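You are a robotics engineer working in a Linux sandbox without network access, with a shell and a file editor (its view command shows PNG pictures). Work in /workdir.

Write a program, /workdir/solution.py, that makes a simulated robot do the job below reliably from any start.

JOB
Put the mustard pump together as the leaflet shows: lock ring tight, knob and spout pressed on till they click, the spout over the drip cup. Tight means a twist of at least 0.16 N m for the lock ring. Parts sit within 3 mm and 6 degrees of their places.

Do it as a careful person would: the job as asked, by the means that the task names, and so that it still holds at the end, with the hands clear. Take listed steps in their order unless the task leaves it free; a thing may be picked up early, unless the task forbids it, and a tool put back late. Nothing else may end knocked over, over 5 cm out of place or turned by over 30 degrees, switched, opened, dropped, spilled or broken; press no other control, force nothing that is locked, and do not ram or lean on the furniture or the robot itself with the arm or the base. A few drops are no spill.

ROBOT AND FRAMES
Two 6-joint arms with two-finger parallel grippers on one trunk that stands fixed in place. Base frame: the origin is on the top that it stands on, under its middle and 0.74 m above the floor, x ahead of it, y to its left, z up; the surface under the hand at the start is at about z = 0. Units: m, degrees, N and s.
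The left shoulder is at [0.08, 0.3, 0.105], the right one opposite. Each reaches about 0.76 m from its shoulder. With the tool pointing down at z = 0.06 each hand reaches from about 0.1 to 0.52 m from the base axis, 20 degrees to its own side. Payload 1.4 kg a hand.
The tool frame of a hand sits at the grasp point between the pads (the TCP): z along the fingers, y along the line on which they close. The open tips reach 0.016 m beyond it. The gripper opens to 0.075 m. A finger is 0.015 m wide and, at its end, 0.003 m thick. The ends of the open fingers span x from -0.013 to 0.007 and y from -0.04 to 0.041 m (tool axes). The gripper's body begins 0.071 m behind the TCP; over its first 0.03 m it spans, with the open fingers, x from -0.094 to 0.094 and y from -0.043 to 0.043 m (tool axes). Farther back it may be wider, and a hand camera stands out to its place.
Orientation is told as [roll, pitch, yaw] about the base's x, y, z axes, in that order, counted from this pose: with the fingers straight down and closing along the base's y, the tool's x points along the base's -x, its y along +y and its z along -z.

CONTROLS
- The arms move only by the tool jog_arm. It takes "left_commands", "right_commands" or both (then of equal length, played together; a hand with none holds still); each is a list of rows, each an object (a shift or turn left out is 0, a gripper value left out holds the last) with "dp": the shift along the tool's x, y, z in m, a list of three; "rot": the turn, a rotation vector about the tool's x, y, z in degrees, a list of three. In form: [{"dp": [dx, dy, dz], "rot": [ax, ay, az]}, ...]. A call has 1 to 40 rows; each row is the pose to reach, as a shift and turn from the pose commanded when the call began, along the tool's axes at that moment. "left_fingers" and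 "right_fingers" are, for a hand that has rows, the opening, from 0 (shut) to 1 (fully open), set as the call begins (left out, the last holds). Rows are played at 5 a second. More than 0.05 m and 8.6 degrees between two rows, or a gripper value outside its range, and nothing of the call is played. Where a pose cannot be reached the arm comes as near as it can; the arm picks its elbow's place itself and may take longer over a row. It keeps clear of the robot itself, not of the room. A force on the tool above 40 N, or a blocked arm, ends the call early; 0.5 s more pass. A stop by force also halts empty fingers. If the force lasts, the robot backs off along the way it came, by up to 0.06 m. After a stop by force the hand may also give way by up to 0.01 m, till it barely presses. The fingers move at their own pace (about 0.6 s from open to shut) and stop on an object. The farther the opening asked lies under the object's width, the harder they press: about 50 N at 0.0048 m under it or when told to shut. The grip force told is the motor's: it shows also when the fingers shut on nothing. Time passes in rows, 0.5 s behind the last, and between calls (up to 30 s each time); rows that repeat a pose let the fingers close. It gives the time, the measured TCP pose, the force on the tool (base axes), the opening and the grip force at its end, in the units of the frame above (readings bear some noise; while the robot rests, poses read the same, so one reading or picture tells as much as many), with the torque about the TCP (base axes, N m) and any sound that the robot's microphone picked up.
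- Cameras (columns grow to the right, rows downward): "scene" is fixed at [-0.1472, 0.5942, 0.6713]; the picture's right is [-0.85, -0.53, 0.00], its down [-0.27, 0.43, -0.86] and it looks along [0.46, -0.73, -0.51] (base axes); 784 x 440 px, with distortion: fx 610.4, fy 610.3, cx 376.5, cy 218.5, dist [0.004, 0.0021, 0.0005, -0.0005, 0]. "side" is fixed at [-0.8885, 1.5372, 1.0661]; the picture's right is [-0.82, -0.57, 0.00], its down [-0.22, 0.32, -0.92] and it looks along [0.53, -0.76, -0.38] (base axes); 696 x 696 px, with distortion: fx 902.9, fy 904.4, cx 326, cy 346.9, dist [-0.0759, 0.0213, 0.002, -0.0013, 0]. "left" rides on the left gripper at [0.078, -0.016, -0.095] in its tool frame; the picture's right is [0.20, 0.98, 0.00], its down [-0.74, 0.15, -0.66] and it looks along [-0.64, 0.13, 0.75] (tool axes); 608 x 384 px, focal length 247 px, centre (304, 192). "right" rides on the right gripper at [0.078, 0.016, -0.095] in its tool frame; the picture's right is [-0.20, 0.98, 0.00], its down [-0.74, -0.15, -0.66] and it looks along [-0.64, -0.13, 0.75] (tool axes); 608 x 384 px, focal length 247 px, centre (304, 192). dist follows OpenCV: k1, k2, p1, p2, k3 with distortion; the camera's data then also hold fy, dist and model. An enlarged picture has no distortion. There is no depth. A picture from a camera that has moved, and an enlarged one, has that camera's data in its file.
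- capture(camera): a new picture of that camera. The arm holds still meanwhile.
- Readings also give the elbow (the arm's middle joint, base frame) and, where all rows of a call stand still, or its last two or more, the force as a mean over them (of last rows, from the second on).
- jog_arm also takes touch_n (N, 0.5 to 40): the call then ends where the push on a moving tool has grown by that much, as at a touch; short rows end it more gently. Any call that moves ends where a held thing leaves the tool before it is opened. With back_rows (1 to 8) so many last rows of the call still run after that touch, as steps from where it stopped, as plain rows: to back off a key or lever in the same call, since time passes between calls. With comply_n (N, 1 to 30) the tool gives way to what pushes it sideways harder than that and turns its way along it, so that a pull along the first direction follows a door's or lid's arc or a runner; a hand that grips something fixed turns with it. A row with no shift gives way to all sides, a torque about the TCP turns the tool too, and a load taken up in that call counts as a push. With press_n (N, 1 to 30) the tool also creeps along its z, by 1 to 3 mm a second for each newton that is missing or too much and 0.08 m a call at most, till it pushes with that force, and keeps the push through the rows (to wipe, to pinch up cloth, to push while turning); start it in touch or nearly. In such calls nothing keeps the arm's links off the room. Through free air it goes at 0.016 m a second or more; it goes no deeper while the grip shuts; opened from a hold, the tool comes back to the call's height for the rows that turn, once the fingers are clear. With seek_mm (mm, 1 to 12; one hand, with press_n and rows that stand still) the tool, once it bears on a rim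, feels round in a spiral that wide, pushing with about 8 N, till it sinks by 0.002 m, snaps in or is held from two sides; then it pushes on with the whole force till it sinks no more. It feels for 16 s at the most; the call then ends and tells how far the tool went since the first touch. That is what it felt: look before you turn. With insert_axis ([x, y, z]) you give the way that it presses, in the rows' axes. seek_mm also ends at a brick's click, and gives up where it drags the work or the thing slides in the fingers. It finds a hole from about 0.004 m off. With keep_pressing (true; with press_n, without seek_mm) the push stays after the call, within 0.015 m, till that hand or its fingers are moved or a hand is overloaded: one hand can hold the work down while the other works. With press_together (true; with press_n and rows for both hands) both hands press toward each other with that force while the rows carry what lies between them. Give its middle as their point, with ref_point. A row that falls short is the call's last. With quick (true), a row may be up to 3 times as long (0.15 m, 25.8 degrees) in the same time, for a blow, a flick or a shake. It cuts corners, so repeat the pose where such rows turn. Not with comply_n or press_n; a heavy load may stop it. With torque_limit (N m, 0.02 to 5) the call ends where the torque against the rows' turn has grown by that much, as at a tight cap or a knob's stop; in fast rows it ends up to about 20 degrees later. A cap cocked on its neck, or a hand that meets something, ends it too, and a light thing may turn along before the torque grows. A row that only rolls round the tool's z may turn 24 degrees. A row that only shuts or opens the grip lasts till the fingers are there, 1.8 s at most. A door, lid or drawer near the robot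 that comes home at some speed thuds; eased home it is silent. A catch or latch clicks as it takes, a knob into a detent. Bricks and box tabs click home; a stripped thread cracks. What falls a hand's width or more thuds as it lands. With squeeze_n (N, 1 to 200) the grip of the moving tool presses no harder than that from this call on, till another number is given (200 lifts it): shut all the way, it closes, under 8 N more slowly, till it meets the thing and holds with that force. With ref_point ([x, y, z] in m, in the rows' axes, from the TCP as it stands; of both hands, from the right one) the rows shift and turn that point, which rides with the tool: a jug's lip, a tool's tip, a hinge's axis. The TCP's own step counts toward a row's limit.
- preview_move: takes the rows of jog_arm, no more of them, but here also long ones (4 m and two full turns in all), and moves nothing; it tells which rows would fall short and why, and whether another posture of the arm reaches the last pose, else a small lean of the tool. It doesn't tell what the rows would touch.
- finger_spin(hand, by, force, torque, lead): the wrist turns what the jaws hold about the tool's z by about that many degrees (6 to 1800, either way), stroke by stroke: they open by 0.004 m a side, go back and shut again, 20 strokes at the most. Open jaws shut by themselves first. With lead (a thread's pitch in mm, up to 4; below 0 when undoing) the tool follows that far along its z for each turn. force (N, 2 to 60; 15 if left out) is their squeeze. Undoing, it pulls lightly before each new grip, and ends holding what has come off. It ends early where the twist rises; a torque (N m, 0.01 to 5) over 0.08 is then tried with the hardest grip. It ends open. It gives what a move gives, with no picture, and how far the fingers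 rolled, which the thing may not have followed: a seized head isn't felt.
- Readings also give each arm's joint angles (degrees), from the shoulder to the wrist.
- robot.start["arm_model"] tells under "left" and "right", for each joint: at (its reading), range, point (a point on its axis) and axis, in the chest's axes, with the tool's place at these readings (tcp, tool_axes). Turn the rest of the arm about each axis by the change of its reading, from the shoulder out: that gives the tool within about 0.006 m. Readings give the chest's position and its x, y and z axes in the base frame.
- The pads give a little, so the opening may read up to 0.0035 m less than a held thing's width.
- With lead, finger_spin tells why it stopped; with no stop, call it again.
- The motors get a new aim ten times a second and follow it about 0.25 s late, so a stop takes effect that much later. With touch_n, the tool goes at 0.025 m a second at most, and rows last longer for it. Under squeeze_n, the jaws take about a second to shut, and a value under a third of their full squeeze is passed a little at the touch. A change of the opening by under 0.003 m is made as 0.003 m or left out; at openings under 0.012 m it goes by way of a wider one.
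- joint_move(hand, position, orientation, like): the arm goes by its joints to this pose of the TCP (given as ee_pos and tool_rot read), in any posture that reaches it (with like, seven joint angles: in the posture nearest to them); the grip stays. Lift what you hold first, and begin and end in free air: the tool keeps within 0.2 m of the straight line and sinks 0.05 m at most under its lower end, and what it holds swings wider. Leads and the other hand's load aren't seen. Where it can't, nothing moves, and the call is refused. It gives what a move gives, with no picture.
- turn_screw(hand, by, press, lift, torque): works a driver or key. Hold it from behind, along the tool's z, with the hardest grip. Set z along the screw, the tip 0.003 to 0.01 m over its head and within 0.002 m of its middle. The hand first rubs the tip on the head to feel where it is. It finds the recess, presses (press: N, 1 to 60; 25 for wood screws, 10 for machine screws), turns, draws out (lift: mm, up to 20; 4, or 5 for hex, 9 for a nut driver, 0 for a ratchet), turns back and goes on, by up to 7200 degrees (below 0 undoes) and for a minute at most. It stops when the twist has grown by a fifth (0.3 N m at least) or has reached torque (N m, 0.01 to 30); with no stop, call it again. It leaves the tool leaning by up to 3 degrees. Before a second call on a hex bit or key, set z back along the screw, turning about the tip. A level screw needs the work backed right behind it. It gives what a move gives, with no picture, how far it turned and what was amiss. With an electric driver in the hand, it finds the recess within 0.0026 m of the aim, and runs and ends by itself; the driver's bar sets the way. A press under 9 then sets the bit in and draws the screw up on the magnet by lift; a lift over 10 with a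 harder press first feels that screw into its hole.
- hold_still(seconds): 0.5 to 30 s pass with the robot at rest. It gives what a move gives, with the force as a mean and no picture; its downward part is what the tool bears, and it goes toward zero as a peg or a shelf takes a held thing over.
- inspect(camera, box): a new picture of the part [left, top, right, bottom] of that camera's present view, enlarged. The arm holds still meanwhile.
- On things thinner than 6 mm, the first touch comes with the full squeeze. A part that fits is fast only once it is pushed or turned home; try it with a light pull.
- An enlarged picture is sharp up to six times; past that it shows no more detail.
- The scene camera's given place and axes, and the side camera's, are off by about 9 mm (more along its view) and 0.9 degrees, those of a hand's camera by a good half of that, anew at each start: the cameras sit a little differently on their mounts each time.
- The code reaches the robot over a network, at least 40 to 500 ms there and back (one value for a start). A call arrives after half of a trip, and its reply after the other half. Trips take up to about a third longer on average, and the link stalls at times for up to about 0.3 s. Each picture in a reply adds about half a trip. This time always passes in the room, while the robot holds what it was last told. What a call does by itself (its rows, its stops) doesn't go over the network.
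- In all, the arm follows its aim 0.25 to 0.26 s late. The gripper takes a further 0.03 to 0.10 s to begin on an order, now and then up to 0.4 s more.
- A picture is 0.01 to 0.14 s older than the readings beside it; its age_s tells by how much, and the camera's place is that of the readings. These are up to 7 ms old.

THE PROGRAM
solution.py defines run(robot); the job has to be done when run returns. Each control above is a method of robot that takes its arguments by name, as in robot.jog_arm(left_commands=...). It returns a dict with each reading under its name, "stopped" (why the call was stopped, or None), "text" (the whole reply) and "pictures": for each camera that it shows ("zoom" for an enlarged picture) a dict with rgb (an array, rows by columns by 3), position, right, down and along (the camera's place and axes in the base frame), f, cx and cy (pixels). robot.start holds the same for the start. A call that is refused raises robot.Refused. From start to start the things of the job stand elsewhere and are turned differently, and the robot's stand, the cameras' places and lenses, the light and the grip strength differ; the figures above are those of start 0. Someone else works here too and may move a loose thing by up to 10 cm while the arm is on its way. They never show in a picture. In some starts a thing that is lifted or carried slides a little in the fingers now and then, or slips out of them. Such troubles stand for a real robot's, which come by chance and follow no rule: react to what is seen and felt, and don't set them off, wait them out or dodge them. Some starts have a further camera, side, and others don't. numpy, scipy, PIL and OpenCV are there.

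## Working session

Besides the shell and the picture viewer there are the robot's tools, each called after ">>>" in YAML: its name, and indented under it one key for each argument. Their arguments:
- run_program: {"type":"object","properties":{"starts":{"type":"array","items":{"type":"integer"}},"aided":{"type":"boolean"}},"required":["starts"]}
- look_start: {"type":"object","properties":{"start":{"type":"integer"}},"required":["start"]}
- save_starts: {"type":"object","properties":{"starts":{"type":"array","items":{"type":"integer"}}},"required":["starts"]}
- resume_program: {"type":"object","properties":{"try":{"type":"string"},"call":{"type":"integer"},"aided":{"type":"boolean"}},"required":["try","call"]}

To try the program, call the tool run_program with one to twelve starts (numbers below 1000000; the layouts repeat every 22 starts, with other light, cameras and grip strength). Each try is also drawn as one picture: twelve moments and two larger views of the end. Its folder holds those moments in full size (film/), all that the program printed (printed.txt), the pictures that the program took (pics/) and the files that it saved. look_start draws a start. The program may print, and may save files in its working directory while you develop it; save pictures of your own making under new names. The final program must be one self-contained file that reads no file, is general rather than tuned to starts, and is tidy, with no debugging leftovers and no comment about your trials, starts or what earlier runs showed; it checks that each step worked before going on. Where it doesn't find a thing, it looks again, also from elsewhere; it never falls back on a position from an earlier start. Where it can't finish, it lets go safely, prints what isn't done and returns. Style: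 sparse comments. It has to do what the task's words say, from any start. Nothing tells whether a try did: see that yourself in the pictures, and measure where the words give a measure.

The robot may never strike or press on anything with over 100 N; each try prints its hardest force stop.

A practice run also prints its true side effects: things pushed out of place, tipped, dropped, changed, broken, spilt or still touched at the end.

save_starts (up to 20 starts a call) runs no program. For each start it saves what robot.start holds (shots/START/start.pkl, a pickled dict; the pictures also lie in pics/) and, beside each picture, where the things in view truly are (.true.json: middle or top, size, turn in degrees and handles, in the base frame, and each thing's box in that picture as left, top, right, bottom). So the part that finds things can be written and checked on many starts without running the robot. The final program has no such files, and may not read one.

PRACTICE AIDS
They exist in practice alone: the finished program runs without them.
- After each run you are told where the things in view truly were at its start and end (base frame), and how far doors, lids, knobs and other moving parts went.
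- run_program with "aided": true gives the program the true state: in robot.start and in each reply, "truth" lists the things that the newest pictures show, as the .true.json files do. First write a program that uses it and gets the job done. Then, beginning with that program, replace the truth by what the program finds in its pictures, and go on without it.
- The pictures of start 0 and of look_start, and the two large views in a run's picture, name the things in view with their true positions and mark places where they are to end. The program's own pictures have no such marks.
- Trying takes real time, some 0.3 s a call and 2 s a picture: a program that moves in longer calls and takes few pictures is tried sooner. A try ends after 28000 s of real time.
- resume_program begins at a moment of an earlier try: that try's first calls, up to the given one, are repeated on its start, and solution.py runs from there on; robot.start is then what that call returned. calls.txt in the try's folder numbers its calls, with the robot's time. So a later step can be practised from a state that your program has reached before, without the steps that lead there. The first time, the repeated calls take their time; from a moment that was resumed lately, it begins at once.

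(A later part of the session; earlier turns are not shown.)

```bash
cd /workdir; cat src/h_room.py; cat src/c_arm.py src/d_hand.py
```

```text
# ---------------------------------------------------------------- the room

def grid(xs, ys, z):
    return np.array([(x, y, z) for x in xs for y in ys], float)


WORKTOP = grid(np.linspace(-0.27, 0.18, 12), np.linspace(-0.42, 0.42, 22), 0.03)
LANDMARKS = np.vstack([grid((-0.15, 0.15), np.linspace(-0.3, 0.3, 7), 0.02), grid((-0.07, 0, 0.07), (-0.06, 0, 0.06), 0.15),
                       grid((-0.15, -0.07, 0.08), (-0.07, 0.07), 0.03)])


def correlation(marks, values):
    """Of each row of marks with the values."""
    share = marks.mean(1)
    return marks @ (values - values.mean()) / len(values) / np.sqrt(share * (1 - share) * values.var() + 1e-5)


def doubt_of(part, T, mm, deg, axes=np.eye(4), pivot=None):
    """A covariance for a part at T, less the turns that leave a round part as it is."""
    cov, A = spread(mm, deg, inv(axes) @ T, part.shape.centre if pivot is None else pivot), np.eye(6)
    for k in () if part in (LID, SPRING, SPOUT) else (3, 4, 5) if part is BALL else (5,):
        A[:, k] = np.r_[np.cross(np.eye(3)[k - 3], part.shape.centre), 0, 0, 0]
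    return A @ cov @ A.T + 1e-10 * np.eye(6)


class Room:
    """The robot, what it knows of its surroundings, and its ways of looking."""

    def __init__(self, robot):
        self.robot, self.belief, self.rng = robot, Belief(), np.random.default_rng(1)
        self.arms, self.mounts, self.lenses, self.greys = [], {}, {}, {}
        self.heard, self.wary, self.leaflet, self.cloths = "", True, (LEAFLET_ANYWHERE, LEAFLET_AT), []
        self.read(robot.start)
        self.arms = [Arm(self, hand) for hand in SIDE]
        for arm in self.arms:
            pic = self.lenses[arm.camera] = Picture(robot.start["pictures"][arm.hand])
            self.mounts[arm.camera] = inv(read_tool(robot.start, arm.hand)) @ pic.T
            self.belief.put(arm.camera, arm.hand, pic.T, spread((3.5, 3.5, 5.5), 0.35))
        pic = self.lenses["scene"] = Picture(robot.start["pictures"]["scene"])
        self.belief.put("scene", None, pic.T, spread((6, 6, 12), 0.6))
        self.belief.put("board", None, shift([0.35, -0.05, 0]), spread((50, 150, 0.3), (0.03, 0.03, 1.5)))
        self.belief.put("well", "board", shift([0.35, -0.05, 0.012]), spread((6, 6, 0.1), (0.03, 0.03, 3.5)))

    def read(self, reply):
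        for hand in SIDE:
            self.belief.set_joints(hand, inverse(hand, read_tool(reply, hand))[0])
        for arm in self.arms:
            arm.gap = reply[arm.hand + "_finger_gap"]
        self.last, self.heard = reply, self.heard + str(reply.get("heard", ""))
        return reply

    def clicked(self):
        return "snap" in self.heard or "click" in self.heard

    def pose(self, name):
        return self.belief.pose(name)

    def shape(self, name):
        return {"board": BOARD, "well": WELL}.get(name) or name.shape

    def hang(self, part, parent, T, mm, deg, axes=np.eye(4)):
        """Sets where a part is and on what, with the doubt along the given axes."""
        self.belief.put(part, parent, T, doubt_of(part, T, mm, deg, axes))

    def forget(self, part):
        self.belief.frames.pop(part, None)

    def loosen(self, part, mm, deg, axes=np.eye(4)):
        self.belief.renew(part, doubt_of(part, self.pose(part), mm, deg, axes), 1.0)

    def loosen_well(self, mm=2.0, deg=1.5):
        self.belief.renew("well", spread((mm, mm, 0), (0, 0, deg)), 1.0)

    def solids(self, *without):
        """The board, the well and the parts whose places are known."""
        return [(self.shape(name), self.pose(name)) for name in ["board", "well"] + PARTS
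                if name in self.belief and name not in without]

    def things(self, *without):
        """Everything that an arm has to keep clear of."""
        B = self.pose("board")
        round_board = [(s, B @ T) for s, T in [self.leaflet] + self.cloths] + [(s, B) for s in [WALL] + OUTSKIRTS]
        return FIXTURES + round_board + self.solids(*without) + [(UNSEARCHED, np.eye(4))] * self.wary

    def screens(self, *without):
        """What may hide a thing from a camera."""
        return [(BOARD_HOLDERS if s is BOARD else s, T) for s, T in self.solids(*without)] + FIXTURES[1:]

    def picture(self, camera, points=None):
        """A new picture, enlarged round the points if there are any."""
        name, lens = camera.split()[0], self.lenses[camera]
        if points is None:
            data = self.robot.capture(camera=name)["pictures"][name]
        else:
            lens.T = self.pose(camera)
            u = lens.project(points)[0].clip(0, lens.size)
            half = np.minimum(np.maximum(np.ptp(u, axis=0) / lens.size, 1 / 6).max(), 1) * lens.size / 2
            middle = ((u.min(0) + u.max(0)) / 2).clip(half, lens.size - half)
            box = np.r_[middle - half, middle + half].round().astype(int).tolist()
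            data = self.robot.inspect(camera=name, box=box)["pictures"]["zoom"]
        pic = Picture(data)
        pic.camera = camera
        for arm in self.arms:
            if arm.camera == camera:
                self.belief.set_joints(name, inverse(name, pic.told @ inv(self.mounts[camera]))[0])
                pic.blockers = self.blockers(arm, arm.gap)
        pic.T, pic.grey = self.pose(camera), self.greys.get(camera, pic.grey)
        pic.on_board = inv(self.pose("board")) @ pic.T
        pic.blockers += [(s, inv(pic.T) @ T) for arm in self.arms if arm.camera != camera for s, T in arm.solids()]
        return pic

    def blockers(self, arm, gap):
        B = inv(arm.carried(arm.camera))
        return [(FINGERS[side], B @ shift([0, side * gap / 2, 0])) for side in (1, -1)] + [(PALM, B)]

    def observe(self, pic, name, least=0.45, searches=1, without=(), hint=None):
        """Fits a thing in a picture and, if it is really seen there, takes that in. Gives the fit.

        hint is a rough pose of the thing before the camera, from which to search."""
        pic.T = self.pose(pic.camera)
        cov, start = self.belief.doubt(pic.camera, name), None
        if hint is not None:
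            start = pic.T @ hint, np.linalg.inv(np.linalg.inv(cov) + np.linalg.inv(spread(10, 2, pivot=inv(hint)[:3, 3] / 2)))
        attempt = lambda cov, searches: fit_pose(self.shape(name), self.pose(name), [pic], cov, self.screens(name, *without),
                                                 start, searches, (0.3 + 0.5 * (name == "board")) * MM)
        fit = attempt(cov, searches)
        if fit.score < 0.55 and fit.count > 60 and hint is None:
            wider = attempt(9 * cov, 2)
            if wider.score > max(fit.score + 0.15, 0.6) and wider.count > 0.8 * fit.count:
                self.belief.widen(pic.camera, name, 2.5)
                fit = wider
        fit.good = fit.score > least and fit.count > 20
        if fit.good:
            self.belief.absorb(pic.camera, name, inv(pic.T) @ fit.T, 0.25 * ramp(fit.score, 0.25, 0.65) ** 2 * fit.info)
            pic.T = self.pose(pic.camera)
        return fit

    def sight_fingers(self, arm):
        """Finds how the camera sits on the hand, from the open fingers."""
        pic = self.picture(arm.camera, apply(arm.tool(), np.array([[0, 0.06, -0.03], [0, -0.06, -0.03], [0, 0, 0.04]])))
        pic.blockers = []
        fit = fit_pose(OPEN_FINGERS, arm.tool(), [pic], self.belief.doubt(arm.camera, arm.hand))
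        if fit.score > 0.6:
            self.belief.absorb(arm.camera, arm.hand, inv(pic.T) @ fit.T, fit.info)
        return fit.score > 0.6

    def spot_board(self, pic):
        """The board's rough pose before a camera: where it and the jar cover the picture's blue and yellow."""
        u = self.rng.uniform(0, 1, (2500, 2)) * pic.size
        u = u[pic.sees(pic.ground(u, 0.05))]
        F, rays = pic.colour(pic.rgb_at(u, 1)), pic.rays(u).astype(np.float32)
        blue, yellow = ramp(F[:, 2] - F[:, 1], 0, 0.55), likeness(F, "yellow")
        T0, root = inv(pic.T) @ self.pose("board"), np.linalg.cholesky(self.belief.doubt(pic.camera, "board"))
        best, tried, scores = np.zeros(6), np.zeros((0, 6)), np.zeros(0)
        scatter = 1.3 * np.eye(6)
        for count in (900, 400, 300, 300, 200, 200):
            z = best + self.rng.normal(size=(count, 6)) @ scatter.T
            B = inv(T0 @ twist(z @ root.T)).astype(np.float32)
            eye, d = B[:, :3, 3:], B[:, :3, :3] @ rays.T + 1e-9
            lo, hi = ((np.float32(corner)[:, None] * MM - eye) / d for corner in ((-65, -55, 24), (65, 55, 142)))
            jar = np.minimum(lo, hi).max(1) < np.maximum(lo, hi).min(1)
            X = np.abs(eye[:, :2] + d[:, :2] * (0.012 - eye[:, 2:]) / np.minimum(d[:, 2:], -1e-3))
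            board = (X[:, 0] < 0.15) & (X[:, 1] < 0.3) & ~jar
            score = correlation(board, blue) + 0.5 * correlation(jar, yellow) - 0.003 * (z * z).sum(1)
            tried, scores = np.vstack([tried, z]), np.r_[scores, score]
            top = tried[np.argsort(-scores)[:20]]
            best, scatter = top[:5].mean(0), 1.2 * np.linalg.cholesky(np.cov(top.T) + 1e-6 * np.eye(6))
        return T0 @ twist(root @ best)

    def balance(self, pic, board):
        """Sets a picture's grey from the board's colour."""
        X = apply(board, grid(np.linspace(-0.14, 0.14, 15), np.linspace(-0.29, 0.29, 30), 0.012))
        X = X[pic.sees(X, [(WELL, board @ shift([0, 0, 0.012]))])]
        if len(X) > 40:
            pic.grey = pic.grey + np.median(pic.colour(pic.rgb_at(pic.project(X)[0])), axis=0) - BOARD_COLOUR

    def register(self, pic):
        """Sets a picture right by the well and the board. Tells whether either was seen."""
        pic.T = self.pose(pic.camera)
        unsure = np.trace(self.belief.doubt("board", pic.camera)[3:, 3:]) > (1.2 * DEG) ** 2 or not self.greys
        board = self.spot_board(pic) if unsure else inv(pic.T) @ self.pose("board")
        self.balance(pic, pic.T @ board)
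        seen = False
        for name in ("well", "board", "well"):
            hint = board @ inv(self.pose("board")) @ self.pose(name) if unsure and not seen else None
            seen |= self.observe(pic, name, 0.5 if unsure else 0.42, 2, hint=hint).good
        if seen:
            self.balance(pic, self.pose("board"))
            self.greys[pic.camera] = pic.grey
        pic.on_board = inv(self.pose("board")) @ pic.T
        return seen

    def placed(self, pics):
        """Brings earlier pictures up to date with the board's place."""
        for pic in pics:
            pic.T = self.pose("board") @ pic.on_board
        return pics

    def fit_leaflet(self, pics):
        B = self.pose("board")
        fit = fit_pose(CARD, B @ LEAFLET_AT, self.placed(pics), spread((7, 30, 0.7), (0.05, 0.1, 1.5), LEAFLET_AT),
                       self.screens("board"), searches=3, slack=2 * MM)
        if fit.score > 0.6:
            self.leaflet = LEAFLET, inv(B) @ fit.T

    def high_views(self, arm, cells, count=250):
        """Random postures well above the table: joint angles, and how well each shows each cell."""
        q = self.rng.uniform(np.array([-70, -40, 45, 35, 45, -112]) * DEG, np.array([80, 45, 125, 84, 135, 112]) * DEG,
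                             (40 * count, 6))
        C = arm.tool(q) @ arm.carried(arm.camera)
        Y = apply(inv(C), cells[:: len(cells) // 20 + 1])
        ahead = ((np.abs(Y[..., 0]) < Y[..., 2]) & (np.abs(Y[..., 1] / Y[..., 2] + 0.35) < 0.4)).mean(1)
        low = moved(arm.tool(q), hand_balls(arm.hand, OPENING, False))
        height = (low[..., 2] - low[..., 3]).min(1)
        keep = np.flatnonzero((ahead > 0.3) & (height > 0.19) & (height < 0.32))[:2 * count]
        keep = keep[arm.room_left(q[keep], self.things() + [arm.other.cloud()], OPENING) > 0.035][:count]
        lens, worth = self.lenses[arm.camera], []
        lens.blockers = self.blockers(arm, OPENING)
        for lens.T in C[keep]:
            ray = lens.T[:3, 3] - cells
            worth.append(lens.sees(cells, self.solids("board")) * (unit(ray)[:, 2] * 0.35 / length(ray).clip(0.3)) ** 2)
        return q[keep], C[keep, :3, 3], np.array(worth)

    def survey(self, arm, cells, count, pics):
        """Takes pictures from above that add the most to what the pictures so far show of the cells."""
        q, eyes, worth = self.high_views(arm, cells)
        if not len(q):
            return
        rays = unit(eyes[:, None] - cells)
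        for _ in range(count):
            known = np.zeros(worth.shape)
            for pic in pics:
                alike = ramp((rays * unit(pic.T[:3, 3] - cells)).sum(-1), 0.5, 1)
                known += pic.sees(cells, self.solids("board")) * (0.3 + alike)
            gain = (worth * np.exp(-known)).sum(1)
            k = (gain * (1 - 0.05 * np.abs(q - arm.q).max(1))).argmax()
            worth[np.abs(q - q[k]).max(1) < 20 * DEG] = 0
            try:
                arm.travel(q[k], OPENING)
            except NoWay:
                continue
            pic = self.picture(arm.camera)
            if self.register(pic):
                pics.append(pic)
            else:
                self.belief.renew(arm.hand, np.diag(JOINT_OFFSETS ** 2) / 4, 1.0)

    def post(self, arm, points, avoid=(), beside=(), without=(), height=(10, 60), distance=(0.2, 0.33), n=5000):
        """Brings an arm to where its camera sees the points well, and across the views from beside."""
        middle, draw, things = points.mean(0), self.rng.uniform, self.things() + [arm.other.cloud(), *avoid]
        free = lambda q: q[arm.room_left(q, things, OPENING) > 0.028]
        q = free(arm.q[None])
        for farther, aslant in ((1, 0), (1.5, 0), (1.3, 15 * DEG)):
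            if len(q) < 150:
                rays = turn(EZ, draw(0, 2 * np.pi, n)) @ turn(EY, np.pi / 2 + draw(*height, n) * DEG) @ turn(EZ, draw(0, 2 * np.pi, n))
                C = (shift(middle) @ rays @ shift(-np.outer(draw(*distance, n) * farther, EZ))
                     @ turn(EY, draw(-2, 2, n) * aslant) @ turn(EX, draw(-1, 1, n) * aslant - 15 * DEG))
                more, margin = arm.solve(C @ inv(arm.carried(arm.camera)))
                q = np.vstack([q, free(more[margin > 5 * DEG][:600])])[:150]
        lens, screens, worth = self.lenses[arm.camera], self.screens(*without) + arm.other.solids() + list(avoid), []
        lens.blockers = self.blockers(arm, OPENING)
        for lens.T in arm.tool(q) @ arm.carried(arm.camera):
            ray = lens.T[:3, 3] - middle
            across = [length(np.cross(unit(ray[:2]).tolist() + [0], unit((eye - middle) * [1, 1, 0]))) for eye in beside]
            worth.append(lens.sees(points, screens).mean() * (0.5 + 0.5 * min(across, default=1)) - 0.5 * length(ray))
        for k in np.argsort(0.06 * np.abs(q - arm.q).max(1) - worth - 0.06 * (q == arm.q).all(1))[:3]:
            try:
                return arm.travel(q[k], OPENING)
            except NoWay:
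                pass

    def around(self, name, T=None, margin=0.012):
        """The corners of a box round a thing."""
        shape = self.shape(name)
        lo, hi = shape.lo - margin, shape.hi + margin
        corners = np.vstack([grid((lo[0], hi[0]), (lo[1], hi[1]), z) for z in (lo[2], hi[2])])
        return apply(self.pose(name) if T is None else T, corners)

    def calibrate(self):
        """Raises the arms, finds the board and takes the first pictures of it."""
        for arm in self.arms:
            up = arm.solve(raised(arm.tool(), 0.07))[0].clip(LIMITS[0], LIMITS[1] - 3 * DEG)
            arm.follow(arm.rows([up, np.r_[up[0], RAISED[1:]], np.r_[REST[0], RAISED[1:]], REST]), fingers=OPENING)
        scene = self.overview()
        pics = [scene] if self.register(scene) else []
        for arm in self.arms:
            self.sight_fingers(arm)
            self.survey(arm, apply(self.pose("board"), LANDMARKS), 1, pics)
            self.survey(arm, apply(self.pose("board"), WORKTOP), 4, pics)
            self.sight_fingers(arm)
            arm.park()
        self.fit_leaflet(pics)
        return pics

    def look_round(self, cells, pics, arms):
        """Adds pictures of the cells from the arms that are near them."""
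        for arm in arms:
            if (SIDE[arm.hand] * cells[:, 1]).max() > -0.1:
                self.survey(arm, cells, 3, self.placed(pics))
            arm.park()
        scene = self.overview()
        return pics + [scene] if self.register(scene) else pics

    def overview(self):
        return self.picture("scene", apply(self.pose("scene"), np.array([[-1, -1, 0.1], [1, 1, 0.1]])))


# ---------------------------------------------------------------- the arms

SIDE = {"left": 1, "right": -1}
DOWN = pose(np.diag([-1.0, 1, -1]))
UPPER_ARM, FOREARM, ELBOW_KINK = 0.264, np.hypot(0.245, 0.06), np.arctan2(0.06, 0.245)
WRIST = np.array([-0.044, 0, -0.1662])
LIMITS = np.array([[-148, -88, 2, -88, 2, -118], [173, 118, 175, 88, 178, 118]]) * DEG


def links(hand, q):
    """The frames at the shoulder, the elbow, the two wrist joints and the tool."""
    s, q = SIDE[hand], np.moveaxis(q, -1, 0)
    shoulder = shift([0.06, 0.3 * s, 0.105]) @ turn(EZ, -s * q[0]) @ shift([0.02, 0, 0]) @ turn(EY, q[1])
    elbow = shoulder @ shift([0, 0, UPPER_ARM]) @ turn(EY, q[2] - np.pi / 2)
    pitch = elbow @ shift([0.245, 0, 0.06]) @ turn(EY, q[3] - np.pi / 2)
    yaw = pitch @ shift([0, 0, -0.074]) @ turn(EX, s * (q[4] - np.pi / 2))
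    return shoulder, elbow, pitch, yaw, yaw @ turn(EZ, s * q[5]) @ DOWN @ shift(-WRIST)


def forward(hand, q):
    return links(hand, q)[-1]


def inverse(hand, T):
    """Joint angles for tool poses, and how much reach is left."""
    s = SIDE[hand]
    x, y, z = (T[..., :3, k] for k in range(3))
    W = T[..., :3, :3] @ WRIST + T[..., :3, 3] - [0.06, 0.3 * s, 0.105]
    az = np.arctan2(W[..., 1], W[..., 0])
    c, n = np.cos(az), np.sin(az)
    tilt = np.arctan2(z[..., 0] * c + z[..., 1] * n, -z[..., 2])
    axis = np.stack([c * np.cos(tilt), n * np.cos(tilt), np.sin(tilt)], -1)
    r = np.hypot(W[..., 0], W[..., 1]) - 0.02 - 0.074 * np.sin(tilt)
    h = W[..., 2] + 0.074 * np.cos(tilt)
    d = np.hypot(r, h)
    q1 = np.arctan2(r, h) - np.arccos(np.clip((UPPER_ARM ** 2 + d * d - FOREARM ** 2) / (2 * UPPER_ARM * d), -1, 1))
    q2 = np.arccos(np.clip((d * d - UPPER_ARM ** 2 - FOREARM ** 2) / (2 * UPPER_ARM * FOREARM), -1, 1)) + ELBOW_KINK
    q4 = np.pi / 2 + s * np.arcsin(np.clip(z[..., 1] * c - z[..., 0] * n, -1, 1))
    q5 = s * np.arctan2(-(y * axis).sum(-1), -(x * axis).sum(-1))
    return np.stack([-s * az, q1, q2, np.pi - tilt - q1 - q2, q4, q5], -1), UPPER_ARM + FOREARM - d


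def jacobian(hand, q, point=np.zeros(3)):
    """How a point of the tool and the tool's axes move with each joint, in base axes."""
    T = forward(hand, q + np.vstack([np.zeros(6), np.eye(6) * 1e-5]))
    X = T[:, :3, :3] @ point + T[:, :3, 3]
    w = Rotation.from_matrix(T[1:, :3, :3] @ T[0, :3, :3].T).as_rotvec()
    return np.hstack([X[1:] - X[0], w]).T / 1e-5


def finger_thickness(z):
    return np.interp(z, [-70, -48, -13, 16], [24, 21, 6.4, 2.5])


def finger_back(z):
    return np.interp(z, [-70, -62, -52, -30, 13, 16], [-95, -95, -65, -44, -10, -7])


def make_finger(side):
    s = Shape()
    for lo, hi in ((-13, 16), (-48, -13), (-70, -48)):
        s.block("other", [(x, side * y, z) for z in (lo, hi) for x in (6.5, finger_back(z))
                          for y in (0, finger_thickness(z))])
    return s.done()


def make_open_fingers():
    """The lines of the open fingers that a hand's camera sees against the room."""
    s = Shape()
    corners = np.array([(4.7, 0, 15.8), (6.2, 1.85, 14), (6.6, 6.4, -13), (7, 20.7, -48), (-7, -0.5, 14.2), (-43.7, 1, -30)])
    for side in (1, -1):
        V = (corners + [0, 37.5, 0]) * [1, side, 1]
        for a, b, outward, n in ((1, 2, side * EY, 14), (2, 3, side * EY, 16), (4, 5, -EX, 20), (0, 1, EZ, 3),
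                                 (0, 4, unit(EZ - side * EY), 5)):
            s.wire("black", np.linspace(V[a], V[b], n + 1), outward=outward, half_arc=np.pi / 2)
    return s.done()


def finger_points():
    """Points on one finger: x, y from its pad, z, and the room that each should keep."""
    out = [(finger_back(z), z) for z in (-28, -38, -50, -53, -58, -60, -62)]
    for z in (16, 12, 7, 1, -6, -14, -23, -33, -44, -55, -66):
        out += [(x, z) for x in np.linspace(6, finger_back(z), int((6 - finger_back(z)) / (6 + (16 - z) * 0.16)) + 2)]
    return np.array([(x, y, z, 0.3 + (16 - z) * 0.065) for x, z in out for y in (0, finger_thickness(z))]) * MM


FINGERS = {side: make_finger(side) for side in (1, -1)}
OPEN_FINGERS, FINGER_POINTS = make_open_fingers(), finger_points()
PALM = slab((-95, -46, -92), (7, 46, -66))
BODY_BALLS = np.array(
    [(x, y, -79, 18) for x in (-84, -58, -32, -6) for y in (-33, -11, 11, 33)]
    + [(-82, 0, -102, 22)] + [(-44, 0, z, 38) for z in (-110, -140, -170)]
    + [(x, 0, -119 + 0.1 * x, 14) for x in (0, 20, 40, 60)] + [(85, 0, -105, 24)], float) * MM
ROUGH_FINGER = np.array([(0, 1, 9, 10), (-7, 3, -6, 15), (-4, 7, -28, 15), (-27, 5, -26, 15), (-8, 10, -52, 20),
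                         (-36, 10, -50, 20), (-62, 10, -62, 18)], float) * MM
BASE = Shape().box("other", (-50, -100, 0), (50, 100, 15), edges=False).tube("other", 55, 0, 140, ends="").done()
MAST = Shape().tube("other", 52, 0, 70, ends="").tube("other", 35, 0, 700, axis=(-0.3, 0, 1), ends="").done()
FIXTURES = [(TABLE, np.eye(4)), (MAST, np.eye(4)), (BASE, shift([0.06, 0.3, 0])), (BASE, shift([0.06, -0.3, 0]))]
GUARDS = [(Shape().tube("other", 78, 0, 160, ends="").done(), shift([0.06, y, 0])) for y in (0.3, -0.3)]


def finger_balls(gap, fine=True):
    one = (FINGER_POINTS if fine else ROUGH_FINGER) + [0, gap / 2, 0, 0]
    return np.vstack([one, one * [1, -1, 1, 1]])


def hand_balls(hand, gap, fine=True):
    body = BODY_BALLS.copy()
    body[-5:, 1] = -SIDE[hand] * np.linspace(0.004, 0.017, 5)
    return np.vstack([finger_balls(gap, fine), body])


def arm_balls(hand, q):
    shoulder, elbow, pitch, yaw, tool = links(hand, q)
    return np.concatenate([
        moved(shoulder, np.array([[0, 0, 0.14, 0.05], [0, 0, 0.2, 0.055], [0, 0, 0.26, 0.06]])),
        moved(elbow, np.array([[x, 0, 0.06, r] for x, r in ((0.03, 0.06), (0.09, 0.05), (0.15, 0.045), (0.2, 0.045))])),
        moved(pitch, np.array([[0, 0, 0, 0.052], [0.05, 0, -0.074, 0.045], [0.075, 0, -0.074, 0.045]]))], -2)
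```

```bash
cd /workdir; cat src/g_motion.py; cat src/j_plan.py
```

```text
# ---------------------------------------------------------------- moving

STIFFNESS = np.array([80, 80, 80, 40, 10, 10])
FRICTION = np.array([0.25, 0.65, 0.85, 0.95, 0.5, 0.55]) * DEG
JOINT_WEIGHTS = np.array([1, 1, 1, 0.7, 0.5, 0.4])
OPENING, APPROACH = 0.075, 0.05
RAISED, REST = np.array([[0, -25, 85, 60, 90, 0], [-40, 15, 65, 60, 90, 0]]) * DEG


def read_tool(reply, hand):
    R = Rotation.from_euler("xyz", reply[hand + "_tool_rot"], degrees=True).as_matrix()
    return pose(R, np.array(reply[hand + "_ee_pos"])) @ DOWN


def softness(hand, q):
    """How far the tool yields to each newton from below."""
    X = forward(hand, q[..., None, :] + np.eye(7, 6, -1) * 1e-5)[..., :3, 3]
    J = (X[..., 1:, :] - X[..., :1, :]) / 1e-5
    return length((J * J[..., 2:] / STIFFNESS[:, None]).sum(-2))


class Arm:
    def __init__(self, room, hand):
        self.room, self.hand, self.camera = room, hand, hand + " camera"
        self.aim, self.adrift, self.held, self.hold, self.gap = self.q, True, None, None, OPENING
        self.bend, self.offset, self.lead, self.friction = np.zeros(6), np.zeros(6), np.zeros(6), FRICTION

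    @property
    def q(self):
        return self.room.belief.q[self.hand]

    @property
    def other(self):
        return next(arm for arm in self.room.arms if arm is not self)

    def tool(self, q=None):
        return forward(self.hand, (self.q if q is None else q) + self.room.belief.joint_error(self.hand))

    def carried(self, name):
        """The pose in the tool's frame of something that rides on it."""
        return inv(self.tool()) @ self.room.belief.pose(name)

    def solve(self, T):
        """Joint angles for tool poses, and how far they keep from the arm's limits."""
        q, left = inverse(self.hand, T)
        q = q - self.room.belief.joint_error(self.hand)
        return q, np.minimum(np.minimum(q - LIMITS[0], LIMITS[1] - q).min(-1), (left - 0.004) * 8)

    def load(self):
        return np.zeros((0, 4)) if self.held is None else moved(self.carried(self.held), self.held.balls)

    def cloud(self, q=None, gap=None):
        q = self.q if q is None else q
        hand = moved(self.tool(q), hand_balls(self.hand, gap or self.gap, False))
        return Cloud(np.vstack([hand, arm_balls(self.hand, q)])), np.eye(4)

    def solids(self, T=None, gap=None):
        """The hand's exact shape at a tool pose; where none is given, as it is now and with the arm."""
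        arm = [] if T is not None else [(Cloud(arm_balls(self.hand, self.q)), np.eye(4))]
        T, gap = self.tool() if T is None else T, self.gap if gap is None else gap
        body = Cloud(hand_balls(self.hand, gap)[-len(BODY_BALLS):])
        return [(FINGERS[side], T @ shift([0, side * gap / 2, 0])) for side in (1, -1)] + [(body, T)] + arm

    def room_left(self, qs, things, gap=None, fine=False, load=np.zeros((0, 4))):
        """The least gap between the arm and the things, or the arm itself, at each set of joint angles."""
        gap, T = self.gap if gap is None else gap, self.tool(qs)
        arm = arm_balls(self.hand, qs + self.room.belief.joint_error(self.hand))
        rough = moved(T, np.vstack([hand_balls(self.hand, gap, False), load]))
        own = (length(rough[:, ::2, None, :3] - arm[:, None, :6, :3]) - rough[:, ::2, None, 3]).min((1, 2))
        own = 2 * (own - 0.035) if fine else np.where(own > 0.033, np.inf, own - 0.033)
        hand = moved(T, np.vstack([hand_balls(self.hand, gap), load])) if fine else rough
        return np.min([clearance(things, hand, hollow=not fine), clearance(things, arm), clearance(GUARDS, rough), own], axis=0)

    def give(self, q, push):
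        """How far the soft joints yield to the load's weight and to a push down through it."""
        if self.held is None:
            return np.zeros(6)
        point = apply(self.carried(self.held), self.held.shape.centre[None] * [[1, 1, 1], [0, 0, 1]])
        forces = self.held.weight, -push
        return sum(jacobian(self.hand, q, p)[2] * f for p, f in zip(point, forces)) / STIFFNESS

    def anchor(self):
        """Commands the pose that the arm is in, so that the pose from which rows count is known."""
        robot, last = self.room.robot, self.room.last
        self.aim, self.bend = inverse(self.hand, read_tool(last, self.hand))[0] - self.offset, np.zeros(6)
        with suppress(robot.Refused):
            self.room.read(robot.joint_move(hand=self.hand, position=last[self.hand + "_ee_pos"],
                                            orientation=last[self.hand + "_tool_rot"], like=last[self.hand + "_joint angles"]))
            self.adrift = False

    def play(self, aims, push=0, **options):
        """Plays rows of joint angles, ending with a push in N. Gives the last reply."""
        if self.adrift:
            self.anchor()
        if "fingers" in options:
            options[self.hand + "_fingers"] = float(np.clip(options.pop("fingers") / OPENING, 0, 1))
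        bend, at = self.give(aims[-1], push), self.aim + self.offset + self.bend
        share = ramp(np.arange(1, len(aims) + 1), 0, max(len(aims) - 3, 1))[:, None]
        way = np.vstack([at, aims + self.offset + self.bend + share * (bend - self.bend)])
        pieces = (self.strides(way) * 0.8).astype(int) + 1
        rows = np.vstack([np.linspace(a, b, n + 1)[1:] for a, b, n in zip(way, way[1:], pieces)])
        for chunk in np.array_split(rows, (len(rows) + 39) // 40):
            steps, at = untwist(inv(forward(self.hand, at)) @ forward(self.hand, chunk)), chunk[-1]
            options[self.hand + "_commands"] = [{"dp": s[:3].tolist(), "rot": (s[3:] / DEG).tolist()} for s in steps]
            reply = self.room.read(self.room.robot.jog_arm(**options))
            if reply["stopped"] or "out of reach" in reply["text"]:
                self.aim, self.adrift = self.q, True
                raise Stopped("the %s arm was stopped: %s" % (self.hand, reply["stopped"] or "out of reach"))
        self.aim, self.bend = aims[-1], bend
        return reply

    def follow(self, qs, dwell=2, **options):
        """Plays a way with each joint led by its friction, and comes to rest at its end."""
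        qs, at, self.lead, leads = np.vstack([qs, [qs[-1]] * dwell]), self.q, np.zeros(6), []
        for q in np.vstack([qs[1:], qs[-1]]):
            moving = np.abs(q - at) > 0.1 * DEG
            self.lead, at = np.where(moving, np.sign(q - at), self.lead), np.where(moving, q, at)
            leads.append(self.lead * self.friction)
        return self.play(np.vstack([qs + leads, qs[-1]]), **options)

    def strides(self, qs):
        """The steps between joint angles, in rows at full pace."""
        T = forward(self.hand, qs)
        step = untwist(inv(T[:-1]) @ T[1:])
        return np.max([length(step[:, :3]) / 0.035, length(step[:, 3:]) / (6 * DEG),
                       np.abs(np.diff(qs, axis=0)).max(1) / (8 * DEG)], axis=0)

    def rows(self, corners, pace=1.0, things=()):
        """Rows through the corners that start and end gently and go slowly close to the things."""
        way = [self.aim] + list(corners)
        fine = np.vstack([way[0]] + [np.linspace(a, b, 41)[1:] for a, b in zip(way, way[1:])])
        care = np.interp(self.room_left(fine[1:], things, load=self.load()), [0.005, 0.03], [3.5, 1])
        s = np.r_[0, np.cumsum(self.strides(fine) * care + 1e-9)] / pace
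        n = int(s[-1]) + 3
        speed = np.minimum(np.minimum(np.arange(1, n + 1), np.arange(n, 0, -1)), 2.5)
        at = np.cumsum(speed) / speed.sum() * s[-1]
        return np.stack([np.interp(at, s, joint) for joint in fine.T], -1)

    def waypoints(self, ends, count):
        """Random postures: some between the ends and lifted, some with the tool drawn away from an end."""
        rng = self.room.rng
        lifted = ends[0] + rng.choice([0, 0, 0.3, 0.5, 0.7, 1, 1], (count, 1)) * (ends[1] - ends[0])
        lifted[:, 1:4] += rng.uniform(0, 1, (count, 1)) * (RAISED - lifted)[:, 1:4]
        lifted += rng.normal(size=lifted.shape) * rng.uniform(0, 25 * DEG, (count, 1))
        up, back, aside = rng.uniform(0, 0.16, (3, count)) * (rng.random((3, count)) < 0.7)
        T = shift(0.3 * aside[:, None] * rng.normal(size=(count, 3))) @ raised(drawn_back(self.tool(ends[0]), back), up)
        return np.vstack([lifted, self.solve(T)[0]]).clip(LIMITS[0] + 3 * DEG, LIMITS[1] - 3 * DEG)

    def route(self, goal, things, gap):
        """Corners of a free way through the joints' space, from two trees that grow towards each other."""
        load, ends, wanted = self.load(), np.array([self.q, goal]), 0.025
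        tight = self.room_left(ends, things, gap, load=load) - 0.002
        steps = lambda a, b, size: np.linspace(a, b, int(np.abs(a - b).max() / (size * DEG)) + 3)

        def free(qs):
            away = length(self.tool(qs)[:, None, :3, 3] - self.tool(ends)[:, :3, 3])
            need = (tight + 0.2 * (away - 0.04).clip(0) * (away / 0.15).clip(0, 1)).min(1).clip(None, wanted)
            return self.room_left(qs, things, gap, load=load) >= need

        def shortened(way):
            way = np.vstack([steps(a, b, 20)[1:] for a, b in zip(way, way[1:])])
            corners, at = [self.q], -1
            while at < len(way) - 1:
                at = next((k for k in range(len(way) - 1, at + 1, -1) if free(steps(corners[-1], way[k], 2)).all()), at + 1)
                corners.append(way[at])
            return corners[1:]

        if tight[1] < -0.015:
            return None
        if free(steps(*ends, 2)).all():
            return [goal]
        trees = [[self.q]], [[goal]]
        for k, wanted in enumerate(np.interp(np.arange(60), [20, 60], [0.025, 0.012])):
            mine, others = trees[k % 2], trees[1 - k % 2]
            tips, far = (np.array([way[-1] for way in tree]) for tree in (mine, others))
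            apart = cdist(tips * JOINT_WEIGHTS, far * JOINT_WEIGHTS) * self.room.rng.uniform(1, 2, (len(tips), len(far)))
            near, meet = np.unravel_index(np.argsort(apart, axis=None)[:8], apart.shape)
            aims = np.vstack([far[meet], self.waypoints(ends[::1 - k % 2 * 2], 12)])
            near = np.r_[near, cdist(aims[len(near):] * JOINT_WEIGHTS, tips * JOINT_WEIGHTS).argmin(1)]
            lines = [steps(tips[n], aim, 2.5) for n, aim in zip(near, aims)]
            oks = np.split(free(np.vstack(lines)), np.cumsum([len(line) for line in lines])[:-1])
            for i, (n, line, ok) in enumerate(zip(near, lines, oks)):
                if ok.all() and i < len(meet):
                    return shortened((mine[n] + others[meet[i]][::-1])[::1 - k % 2 * 2])
                reach = len(ok) - 1 if ok.all() else int(0.8 * ok.argmin())
                if reach > 1:
                    mine.append(mine[n] + [line[reach]])
        return None

    def travel(self, goal, fingers=None):
        """Goes to joint angles round whatever is in the way. An empty hand may open or close meanwhile."""
        gap = self.gap if fingers is None else max(self.gap, fingers)
        if np.abs(goal - self.q).max() < 0.5 * DEG and abs(self.gap - (fingers or self.gap)) < 3 * MM:
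            return
        things = lambda: self.room.things(self.held) + [self.other.cloud()]
        shared, alone = (self.room_left(goal[None], some, gap, load=self.load())[0] for some in ([self.other.cloud()], []))
        corners = self.route(goal, things(), gap) if shared >= min(alone, 0.015) else None
        if corners is None and self.other.held is None and not self.other.parked():
            self.other.park()
            corners = self.route(goal, things(), gap)
        if corners is None:
            raise NoWay("no free way for the %s arm" % self.hand)
        self.follow(self.rows(corners, 0.8 if self.held else 1.0, things()), 4, **({} if fingers is None else {"fingers": fingers}))
        if length((self.tool() - self.tool(goal))[:3, 3]) > 0.03:
            raise Failed("the %s arm fell short" % self.hand)
        self.learn(0.6)

    def learn(self, share):
        """Puts the last move's miss down partly to a lasting offset and partly to friction."""
        miss = self.q - self.aim
        if np.abs(miss).max() > 5 * DEG:
            return
        offset = np.clip(self.offset - share * miss, -2.5 * DEG, 2.5 * DEG)
        self.aim, self.offset = self.aim + self.offset - offset, offset
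        self.friction = np.clip(0.95 * self.friction + 0.05 * FRICTION - 0.3 * self.lead * miss.clip(-FRICTION, FRICTION),
                                0.7 * FRICTION, 1.7 * FRICTION)

    def relax(self):
        """Stops pressing on anything, and forgets the offsets that a blocked move may have taught."""
        self.aim, self.offset, self.friction = self.aim + self.offset, np.zeros(6), FRICTION
        self.play([self.q] * 2)

    def parked(self):
        return np.abs(self.q - REST).max() < 6 * DEG

    def park(self):
        if not self.parked():
            self.travel(REST)

    def line(self, T, step=0.01):
        """Joint angles along a straight way of the tool from its aim to T."""
        start = self.tool(self.aim)
        d = untwist(inv(start) @ T)
        n = int(max(length(d[:3]), length(d[3:]) * 0.15) / step) + 1
        return self.solve(start @ twist(np.linspace(0, 1, n + 1)[1:, None] * d))[0].clip(*LIMITS)

    def glide(self, T, step=0.01, **options):
        return self.follow(self.line(T, step), **options)

    def settle(self, T, within=1.0 * MM, tries=3, step=0.008, point=np.zeros(3)):
        """Brings the tool to rest at T. Gives how far a point of it is off."""
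        for _ in range(tries):
            self.glide(T, step)
            self.learn(0.4)
            off = length((self.tool() - T)[:3] @ np.r_[point, 1])
            if off < within:
                break
        return off

    def grip(self, gap, squeeze=200):
        self.play([self.aim] * 5, fingers=gap, squeeze_n=squeeze)

    def let_go(self):
        """Eases off, opens and draws back."""
        self.play([self.q])
        self.grip(min(max(self.hold.loose, self.gap + 0.008 * (self.gap < self.hold.open - 3 * MM)), OPENING))
        self.held = None
        self.glide(drawn_back(self.tool(), APPROACH), 0.007)


# ---------------------------------------------------------------- choosing grips

SPINS = turn(EZ, np.arange(0, 360, 10) * DEG)
TILTS = turn(EY, np.arange(-180, 180, 7.5) * DEG)
DETOUR, TOUCH = 2.5, 1.5 * MM
SPOTS = np.vstack([grid(np.linspace(-0.11, 0.11, 7), np.linspace(-0.26, 0.26, 15), 0.012),
                   grid((-0.19, -0.23), np.linspace(-0.24, 0.24, 13), 0)])


@cache
def grips(part, hold):
    """The tool's poses in the part's frame, by kind and spin, and what each costs."""
    kinds = np.vstack([TILTS @ DOWN @ shift(-pad) for pad in hold.pads])
    G = hold.frame @ SPINS @ kinds[:, None]
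    tried, itself = (G[:, :1] if part.round else G).reshape(-1, 4, 4), [(part.shape, np.eye(4))]
    free = clearance(itself, moved(tried, hand_balls("left", hold.width + 4 * MM)), 0.001) > 0
    for back in (0.015, 0.03, APPROACH):
        free[free] = clearance(itself, moved(drawn_back(tried[free], back), hand_balls("left", hold.open)), 0.003) > 0.002
    price = hold.price + 0.4 * (np.arange(len(kinds)) // len(TILTS))
    cost = np.where(free.reshape(len(kinds), -1), price[:, None], np.inf) * np.ones(len(SPINS))
    useful = np.isfinite(cost).any(1)
    return G[useful].reshape(-1, 4, 4), cost[useful].ravel()


def strain(arm, ways, leeway=0.0):
    """Joint angles for rows of tool poses, and how awkward each row is: infinite if it is out of reach."""
    q, margin = arm.solve(ways)
    first, margin = q[..., 0, :], margin.min(-1)
    cost = (2 * ramp(margin, 12 * DEG, 3 * DEG) + 0.8 * np.abs(first[..., 4] - np.pi / 2) + 0.3 * np.abs(first[..., 5])
            + ramp(first[..., 0], 25 * DEG, 75 * DEG))
    return q, np.where(margin > (0 if leeway else 4 * DEG), cost, np.inf)


def effort(arm, ways, gap, things, least, leeway=0.0):
    """The cost of each row of tool poses: infinite unless all can be taken. Only the first may be tight.

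    It costs more where the jar hides the place from the hand's camera, or is close to the back of the hand."""
    (q, cost), least = strain(arm, ways, leeway), least - leeway
    ok, room = np.flatnonzero(np.isfinite(cost)), np.full(len(ways), np.inf)
    for k in range(ways.shape[1]):
        for some in np.array_split(ok, len(ok) // 400 + 1) if len(ok) else ():
            room[some] = np.minimum(room[some], arm.room_left(q[some, k], things, gap, fine=True) - (k > 0) * 0.0015)
        ok = ok[room[ok] > least]
    near = inv(arm.room.pose("well")) @ ways[ok]
    for k in range(3):
        cost[ok] += WELL.hides(near[:, 0, :3, 3], (near[:, k] @ arm.carried(arm.camera))[:, :3, 3])
    back = finger_balls(gap)[np.tile(FINGER_POINTS[:, 2] < -0.04, 2)]
    if len(ok):
        cost[ok] += 2 * ramp(clearance([(WELL, np.eye(4))], moved(near[:, 0], back), 0.012), 0.012, 0)
    return np.where(room > least, cost + 1.5 * ramp(room, 0.007, 0), np.inf)


def cheapest(options):
    return min(options, key=lambda option: option[0], default=(np.inf,))


class Planner:
    """Chooses grips. leeway is how much tighter than usual a grip may be."""

    def __init__(self, room):
        self.room, self.leeway, self.known, self.tried, self.failures = room, 0.0, {}, [], Counter()

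    def goal(self, part):
        """Where a part belongs, going by the thing that takes it."""
        seat = self.room.pose("well") @ part.seat
        if part.base == "well":
            return seat
        mouth = part.seat[None, :3, 3] + part.entry * EZ
        offset = apply(self.room.pose(part.base) @ inv(part.base.seat), mouth) - apply(self.room.pose("well"), mouth)
        return shift(offset[0]) @ seat

    def some_best(self, cost, count):
        """The cheapest entry and a few other cheap ones."""
        noise = self.room.rng.normal(size=(count, len(cost))) * np.linspace(0, 0.8, count)[:, None]
        return [k for k in np.unique((cost + noise).argmin(1)) if np.isfinite(cost[k])] if len(cost) else []

    def picking(self, arm, part, hold, tools, leeway=0.0):
        """The cost of taking or leaving a part at each tool pose. The fingertips may touch what it lies on."""
        things = [(s, raised(T, -TOUCH * (s is TABLE or s is BOARD))) for s, T in self.room.things(part)]
        ways = np.stack([tools, drawn_back(tools, APPROACH / 2), drawn_back(tools, APPROACH), raised(tools, 0.035)], 1)
        return effort(arm, ways, hold.open, things, -0.0005, self.leeway + leeway)

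    def placing(self, arm, part, hold, G, leeway=0.0):
        """The cost of setting the part in with each grip, and the height at which to let go."""
        tools, things = self.goal(part) @ G, self.room.things(part)
        cost, drops = np.full(len(G), np.inf), np.zeros(len(G))
        for drop in part.drops if hold.final else ():
            k = np.flatnonzero(np.isinf(cost))
            low = raised(tools[k], drop)
            ways = np.stack([low, drawn_back(low, APPROACH / 2), drawn_back(low, APPROACH),
                             raised(tools[k], max(part.entry, drop) + 0.015)], 1)
            cost[k], drops[k] = effort(arm, ways, hold.loose, things, 0.001, leeway) + 30 * (drop - part.drops[0]), drop
            k = k[np.isfinite(cost[k])]
            cost[k[clearance(things, moved(raised(tools[k], drop), finger_balls(hold.width)), 0.002) < 0.001 - leeway]] = np.inf
        if part in SNAPS:
            cost += 1.5 * ramp(softness(arm.hand, arm.solve(tools)[0]), 4.5 * MM, 7.5 * MM)
        return cost + 1.5 * np.arccos(-tools[:, 2, 2].clip(-1, 1)), drops

    def final_grips(self, arm, part, hold):
        """The cost of setting the part in with each of a hold's grips."""
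        if (arm, hold) not in self.known:
            G, price = grips(part, hold)
            cost, ok = np.full(len(G), np.inf), np.isfinite(price)
            cost[ok] = self.placing(arm, part, hold, G[ok])[0]
            self.known[arm, hold] = np.repeat(cost.reshape(-1, len(SPINS)).min(1), len(SPINS)) if part.round else cost
        return self.known[arm, hold]

    def stroke(self, part):
        """The arm, the first grip and the angle of the longest clockwise turn round a seated part."""
        hold, options = part.holds[0], []
        G, price = grips(part, hold)
        tools = self.goal(part) @ G
        ways = np.stack([tools, raised(tools, part.drops[0]), drawn_back(tools, APPROACH / 2)], 1)
        for arm in self.room.arms:
            cost = (effort(arm, ways, hold.loose, self.room.things(part), 0.002) + price).reshape(-1, len(SPINS))
            for count in range(4, 18):
                runs = np.mean([np.roll(cost, k, 1) for k in range(count + 1)], axis=0)
                options.append((2 * runs.min() - count, arm, G[runs.argmin()], count * 10 * DEG))
        if np.isinf(cheapest(options)[0]):
            raise Failed("no room to turn the " + part.name)
        return cheapest(options)[1:]

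    def handover(self, arm, part, hold, G, n=2500):
        """The cost of passing a part to the other hand, the part's pose for that, and the other's hold and grip."""
        taker, rng, pairs, options = arm.other, self.room.rng, [], []
        giver = [solid for back in (0, 0.025, APPROACH) for solid in arm.solids(drawn_back(G, back), hold.loose)]
        for other in part.holds:
            H, price = grips(part, other)
            cost = price + self.final_grips(taker, part, other)
            for back in (0, 0.025, APPROACH):
                ok = np.flatnonzero(np.isfinite(cost))
                gap = clearance(giver, moved(drawn_back(H[ok], back), hand_balls(taker.hand, other.open)), 0.03)
                cost[ok] += np.where(gap > 0.007, ramp(gap, 0.03, 0.007) * (1 + (back == 0)), np.inf)
            pairs += [(cost[k], other, H[k]) for k in self.some_best(cost, n // 300)]
        tools = (shift(rng.uniform((0.16, -0.16, 0.13), (0.42, 0.16, 0.36), (n, 3))) @ turn(EZ, rng.uniform(-np.pi, np.pi, n))
                 @ turn(EY, np.arccos(rng.uniform(-0.4, 1, n))) @ DOWN @ turn(EZ, rng.uniform(-np.pi, np.pi, n)))
        way = lambda T: np.stack([T, drawn_back(T, APPROACH)], 1)
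        tools, things = tools[np.isfinite(strain(arm, way(tools))[1])], self.room.things(part)
        q, giving = strain(arm, way(tools))
        giving[arm.room_left(q[:, 0], things, load=moved(inv(G), part.balls)) < 0.025] = np.inf
        for cost, other, H in pairs:
            p, taking = strain(taker, way(tools @ inv(G) @ H))
            total = cost + 0.6 * (giving + taking) + 3 * tools[:, 2, 3]
            for k in np.argsort(total)[:8]:
                if (np.isfinite(total[k]) and taker.room_left(p[k], things, other.open).min() > 0.025
                        and taker.room_left(p[k, 1:], [arm.cloud(q[k, 0], hold.width)], other.open)[0] > 0.02):
                    options.append((total[k] - 1.5, tools[k] @ inv(G), other, H))
                    break
        return self.handover(arm, part, hold, G, 4 * n) if pairs and not options and n < 10000 else cheapest(options)

    def free_places(self, part, posture):
        """Free poses of a part round the board, given its posture over the origin."""
        room = self.room
        wide = np.vstack([moved(posture, part.balls[::2]) + [x, y, 4 * MM, 0] for x in (-0.012, 0.012) for y in (-0.012, 0.012)])
        steady = (SPOTS[:, 2] == 0) | (np.abs(SPOTS[:, :2]) < np.array([0.15, 0.3]) - 0.7 * part.shape.radius).all(1)
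        T = room.pose("board") @ shift(room.rng.choice(SPOTS[steady], 500)) @ turn(EZ, room.rng.uniform(0, 7, 500))
        return T[clearance(room.things(part), moved(T, wide), 0.003) > 0.002][:150] @ posture

    def resting_places(self, part):
        """Free poses in which to put a part down, and the cost of fitting it from each."""
        if part not in self.known:
            room, places, costs = self.room, [], []
            for tilt in part.rests:
                T = self.free_places(part, rest(part, tilt))
                best = np.full(len(T), np.inf)
                for arm in room.arms:
                    for hold in part.holds:
                        G, price = grips(part, hold)
                        price = price + self.final_grips(arm, part, hold)
                        G, price = G[np.isfinite(price)], price[np.isfinite(price)]
                        ok = clearance([(TABLE, np.eye(4))], moved(rest(part, tilt) @ G, hand_balls(arm.hand, hold.open))) > -TOUCH
                        if ok.any() and len(T):
                            tools = T[:, None] @ G[ok]
                            k = np.argsort(price[ok] + strain(arm, tools[:, :, None])[1], axis=1)[:, :4]
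                            cost = self.picking(arm, part, hold, tools[np.arange(len(T))[:, None], k].reshape(-1, 4, 4))
                            best = np.minimum(best, (cost.reshape(k.shape) + price[ok][k]).min(1))
                places.append(T)
                costs.append(best + (part.round and tilt != 0))
            self.known[part] = np.vstack(places), np.concatenate(costs)
        return self.known[part]

    def putting_down(self, arm, part, hold, G, at_worst=np.inf):
        """The cost of putting a part down and fitting it from there, and its pose there."""
        T, cost = self.resting_places(part)
        cost = np.minimum(cost, at_worst)
        ok = np.flatnonzero(np.isfinite(cost))
        cost[ok] += 0.6 * self.picking(arm, part, hold, T[ok] @ G)
        return cheapest(zip(cost, T))

    def onward(self, arm, part, hold, G, leeway=0.0):
        """The cheapest way on with a part in a hand: its cost, the step's name and its arguments."""
        spins = SPINS if part.round else SPINS[:1]
        cost, drops = self.placing(arm, part, hold, spins @ G, leeway)
        options = [(cost.min() + 1.5 * self.failures["place"] ** 2, "place", spins[cost.argmin()], drops[cost.argmin()])]
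        if options[0][0] > 7:
            for name, (cost, *how) in (("hand_over", self.handover(arm, part, hold, G) if part is not LID else (np.inf,)),
                                       ("put_down", self.putting_down(arm, part, hold, G))):
                options.append((cost + DETOUR + 1.5 * self.failures[name] ** 2, name, *how))
        return cheapest(options)

    def first_grip(self, part):
        """The cost of fitting a part, and the arm, hold and grip with which to pick it up."""
        options, picks, self.known, self.failures = [], [], {}, Counter()
        for arm in self.room.arms:
            for hold in part.holds:
                G, cost = grips(part, hold)
                tools, cost = self.room.pose(part) @ G, cost.copy()
                cost[tools[:, 2, 2] > 0.1] = np.inf
                for T in self.tried:
                    cost += 1.5 * ramp(np.abs(tools - T)[:, :3] @ [0.5, 0.5, 0.5, 30] @ np.ones(3), 1.2, 0)
                ok = np.isfinite(cost)
                cost[ok] += self.picking(arm, part, hold, tools[ok])
                if np.isfinite(cost).any():
                    total = cost + self.final_grips(arm, part, hold)
                    options.append((total.min(), arm, hold, G[total.argmin()]))
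                    picks += [(cost[k], arm, hold, G[k]) for k in self.some_best(cost, 5)]
        for cost, arm, hold, G in sorted(picks, key=lambda pick: pick[0])[:10]:
            if cost + DETOUR + 3 < cheapest(options)[0]:
                options.append((cost + self.onward(arm, part, hold, G)[0], arm, hold, G))
        return cheapest(options)
```

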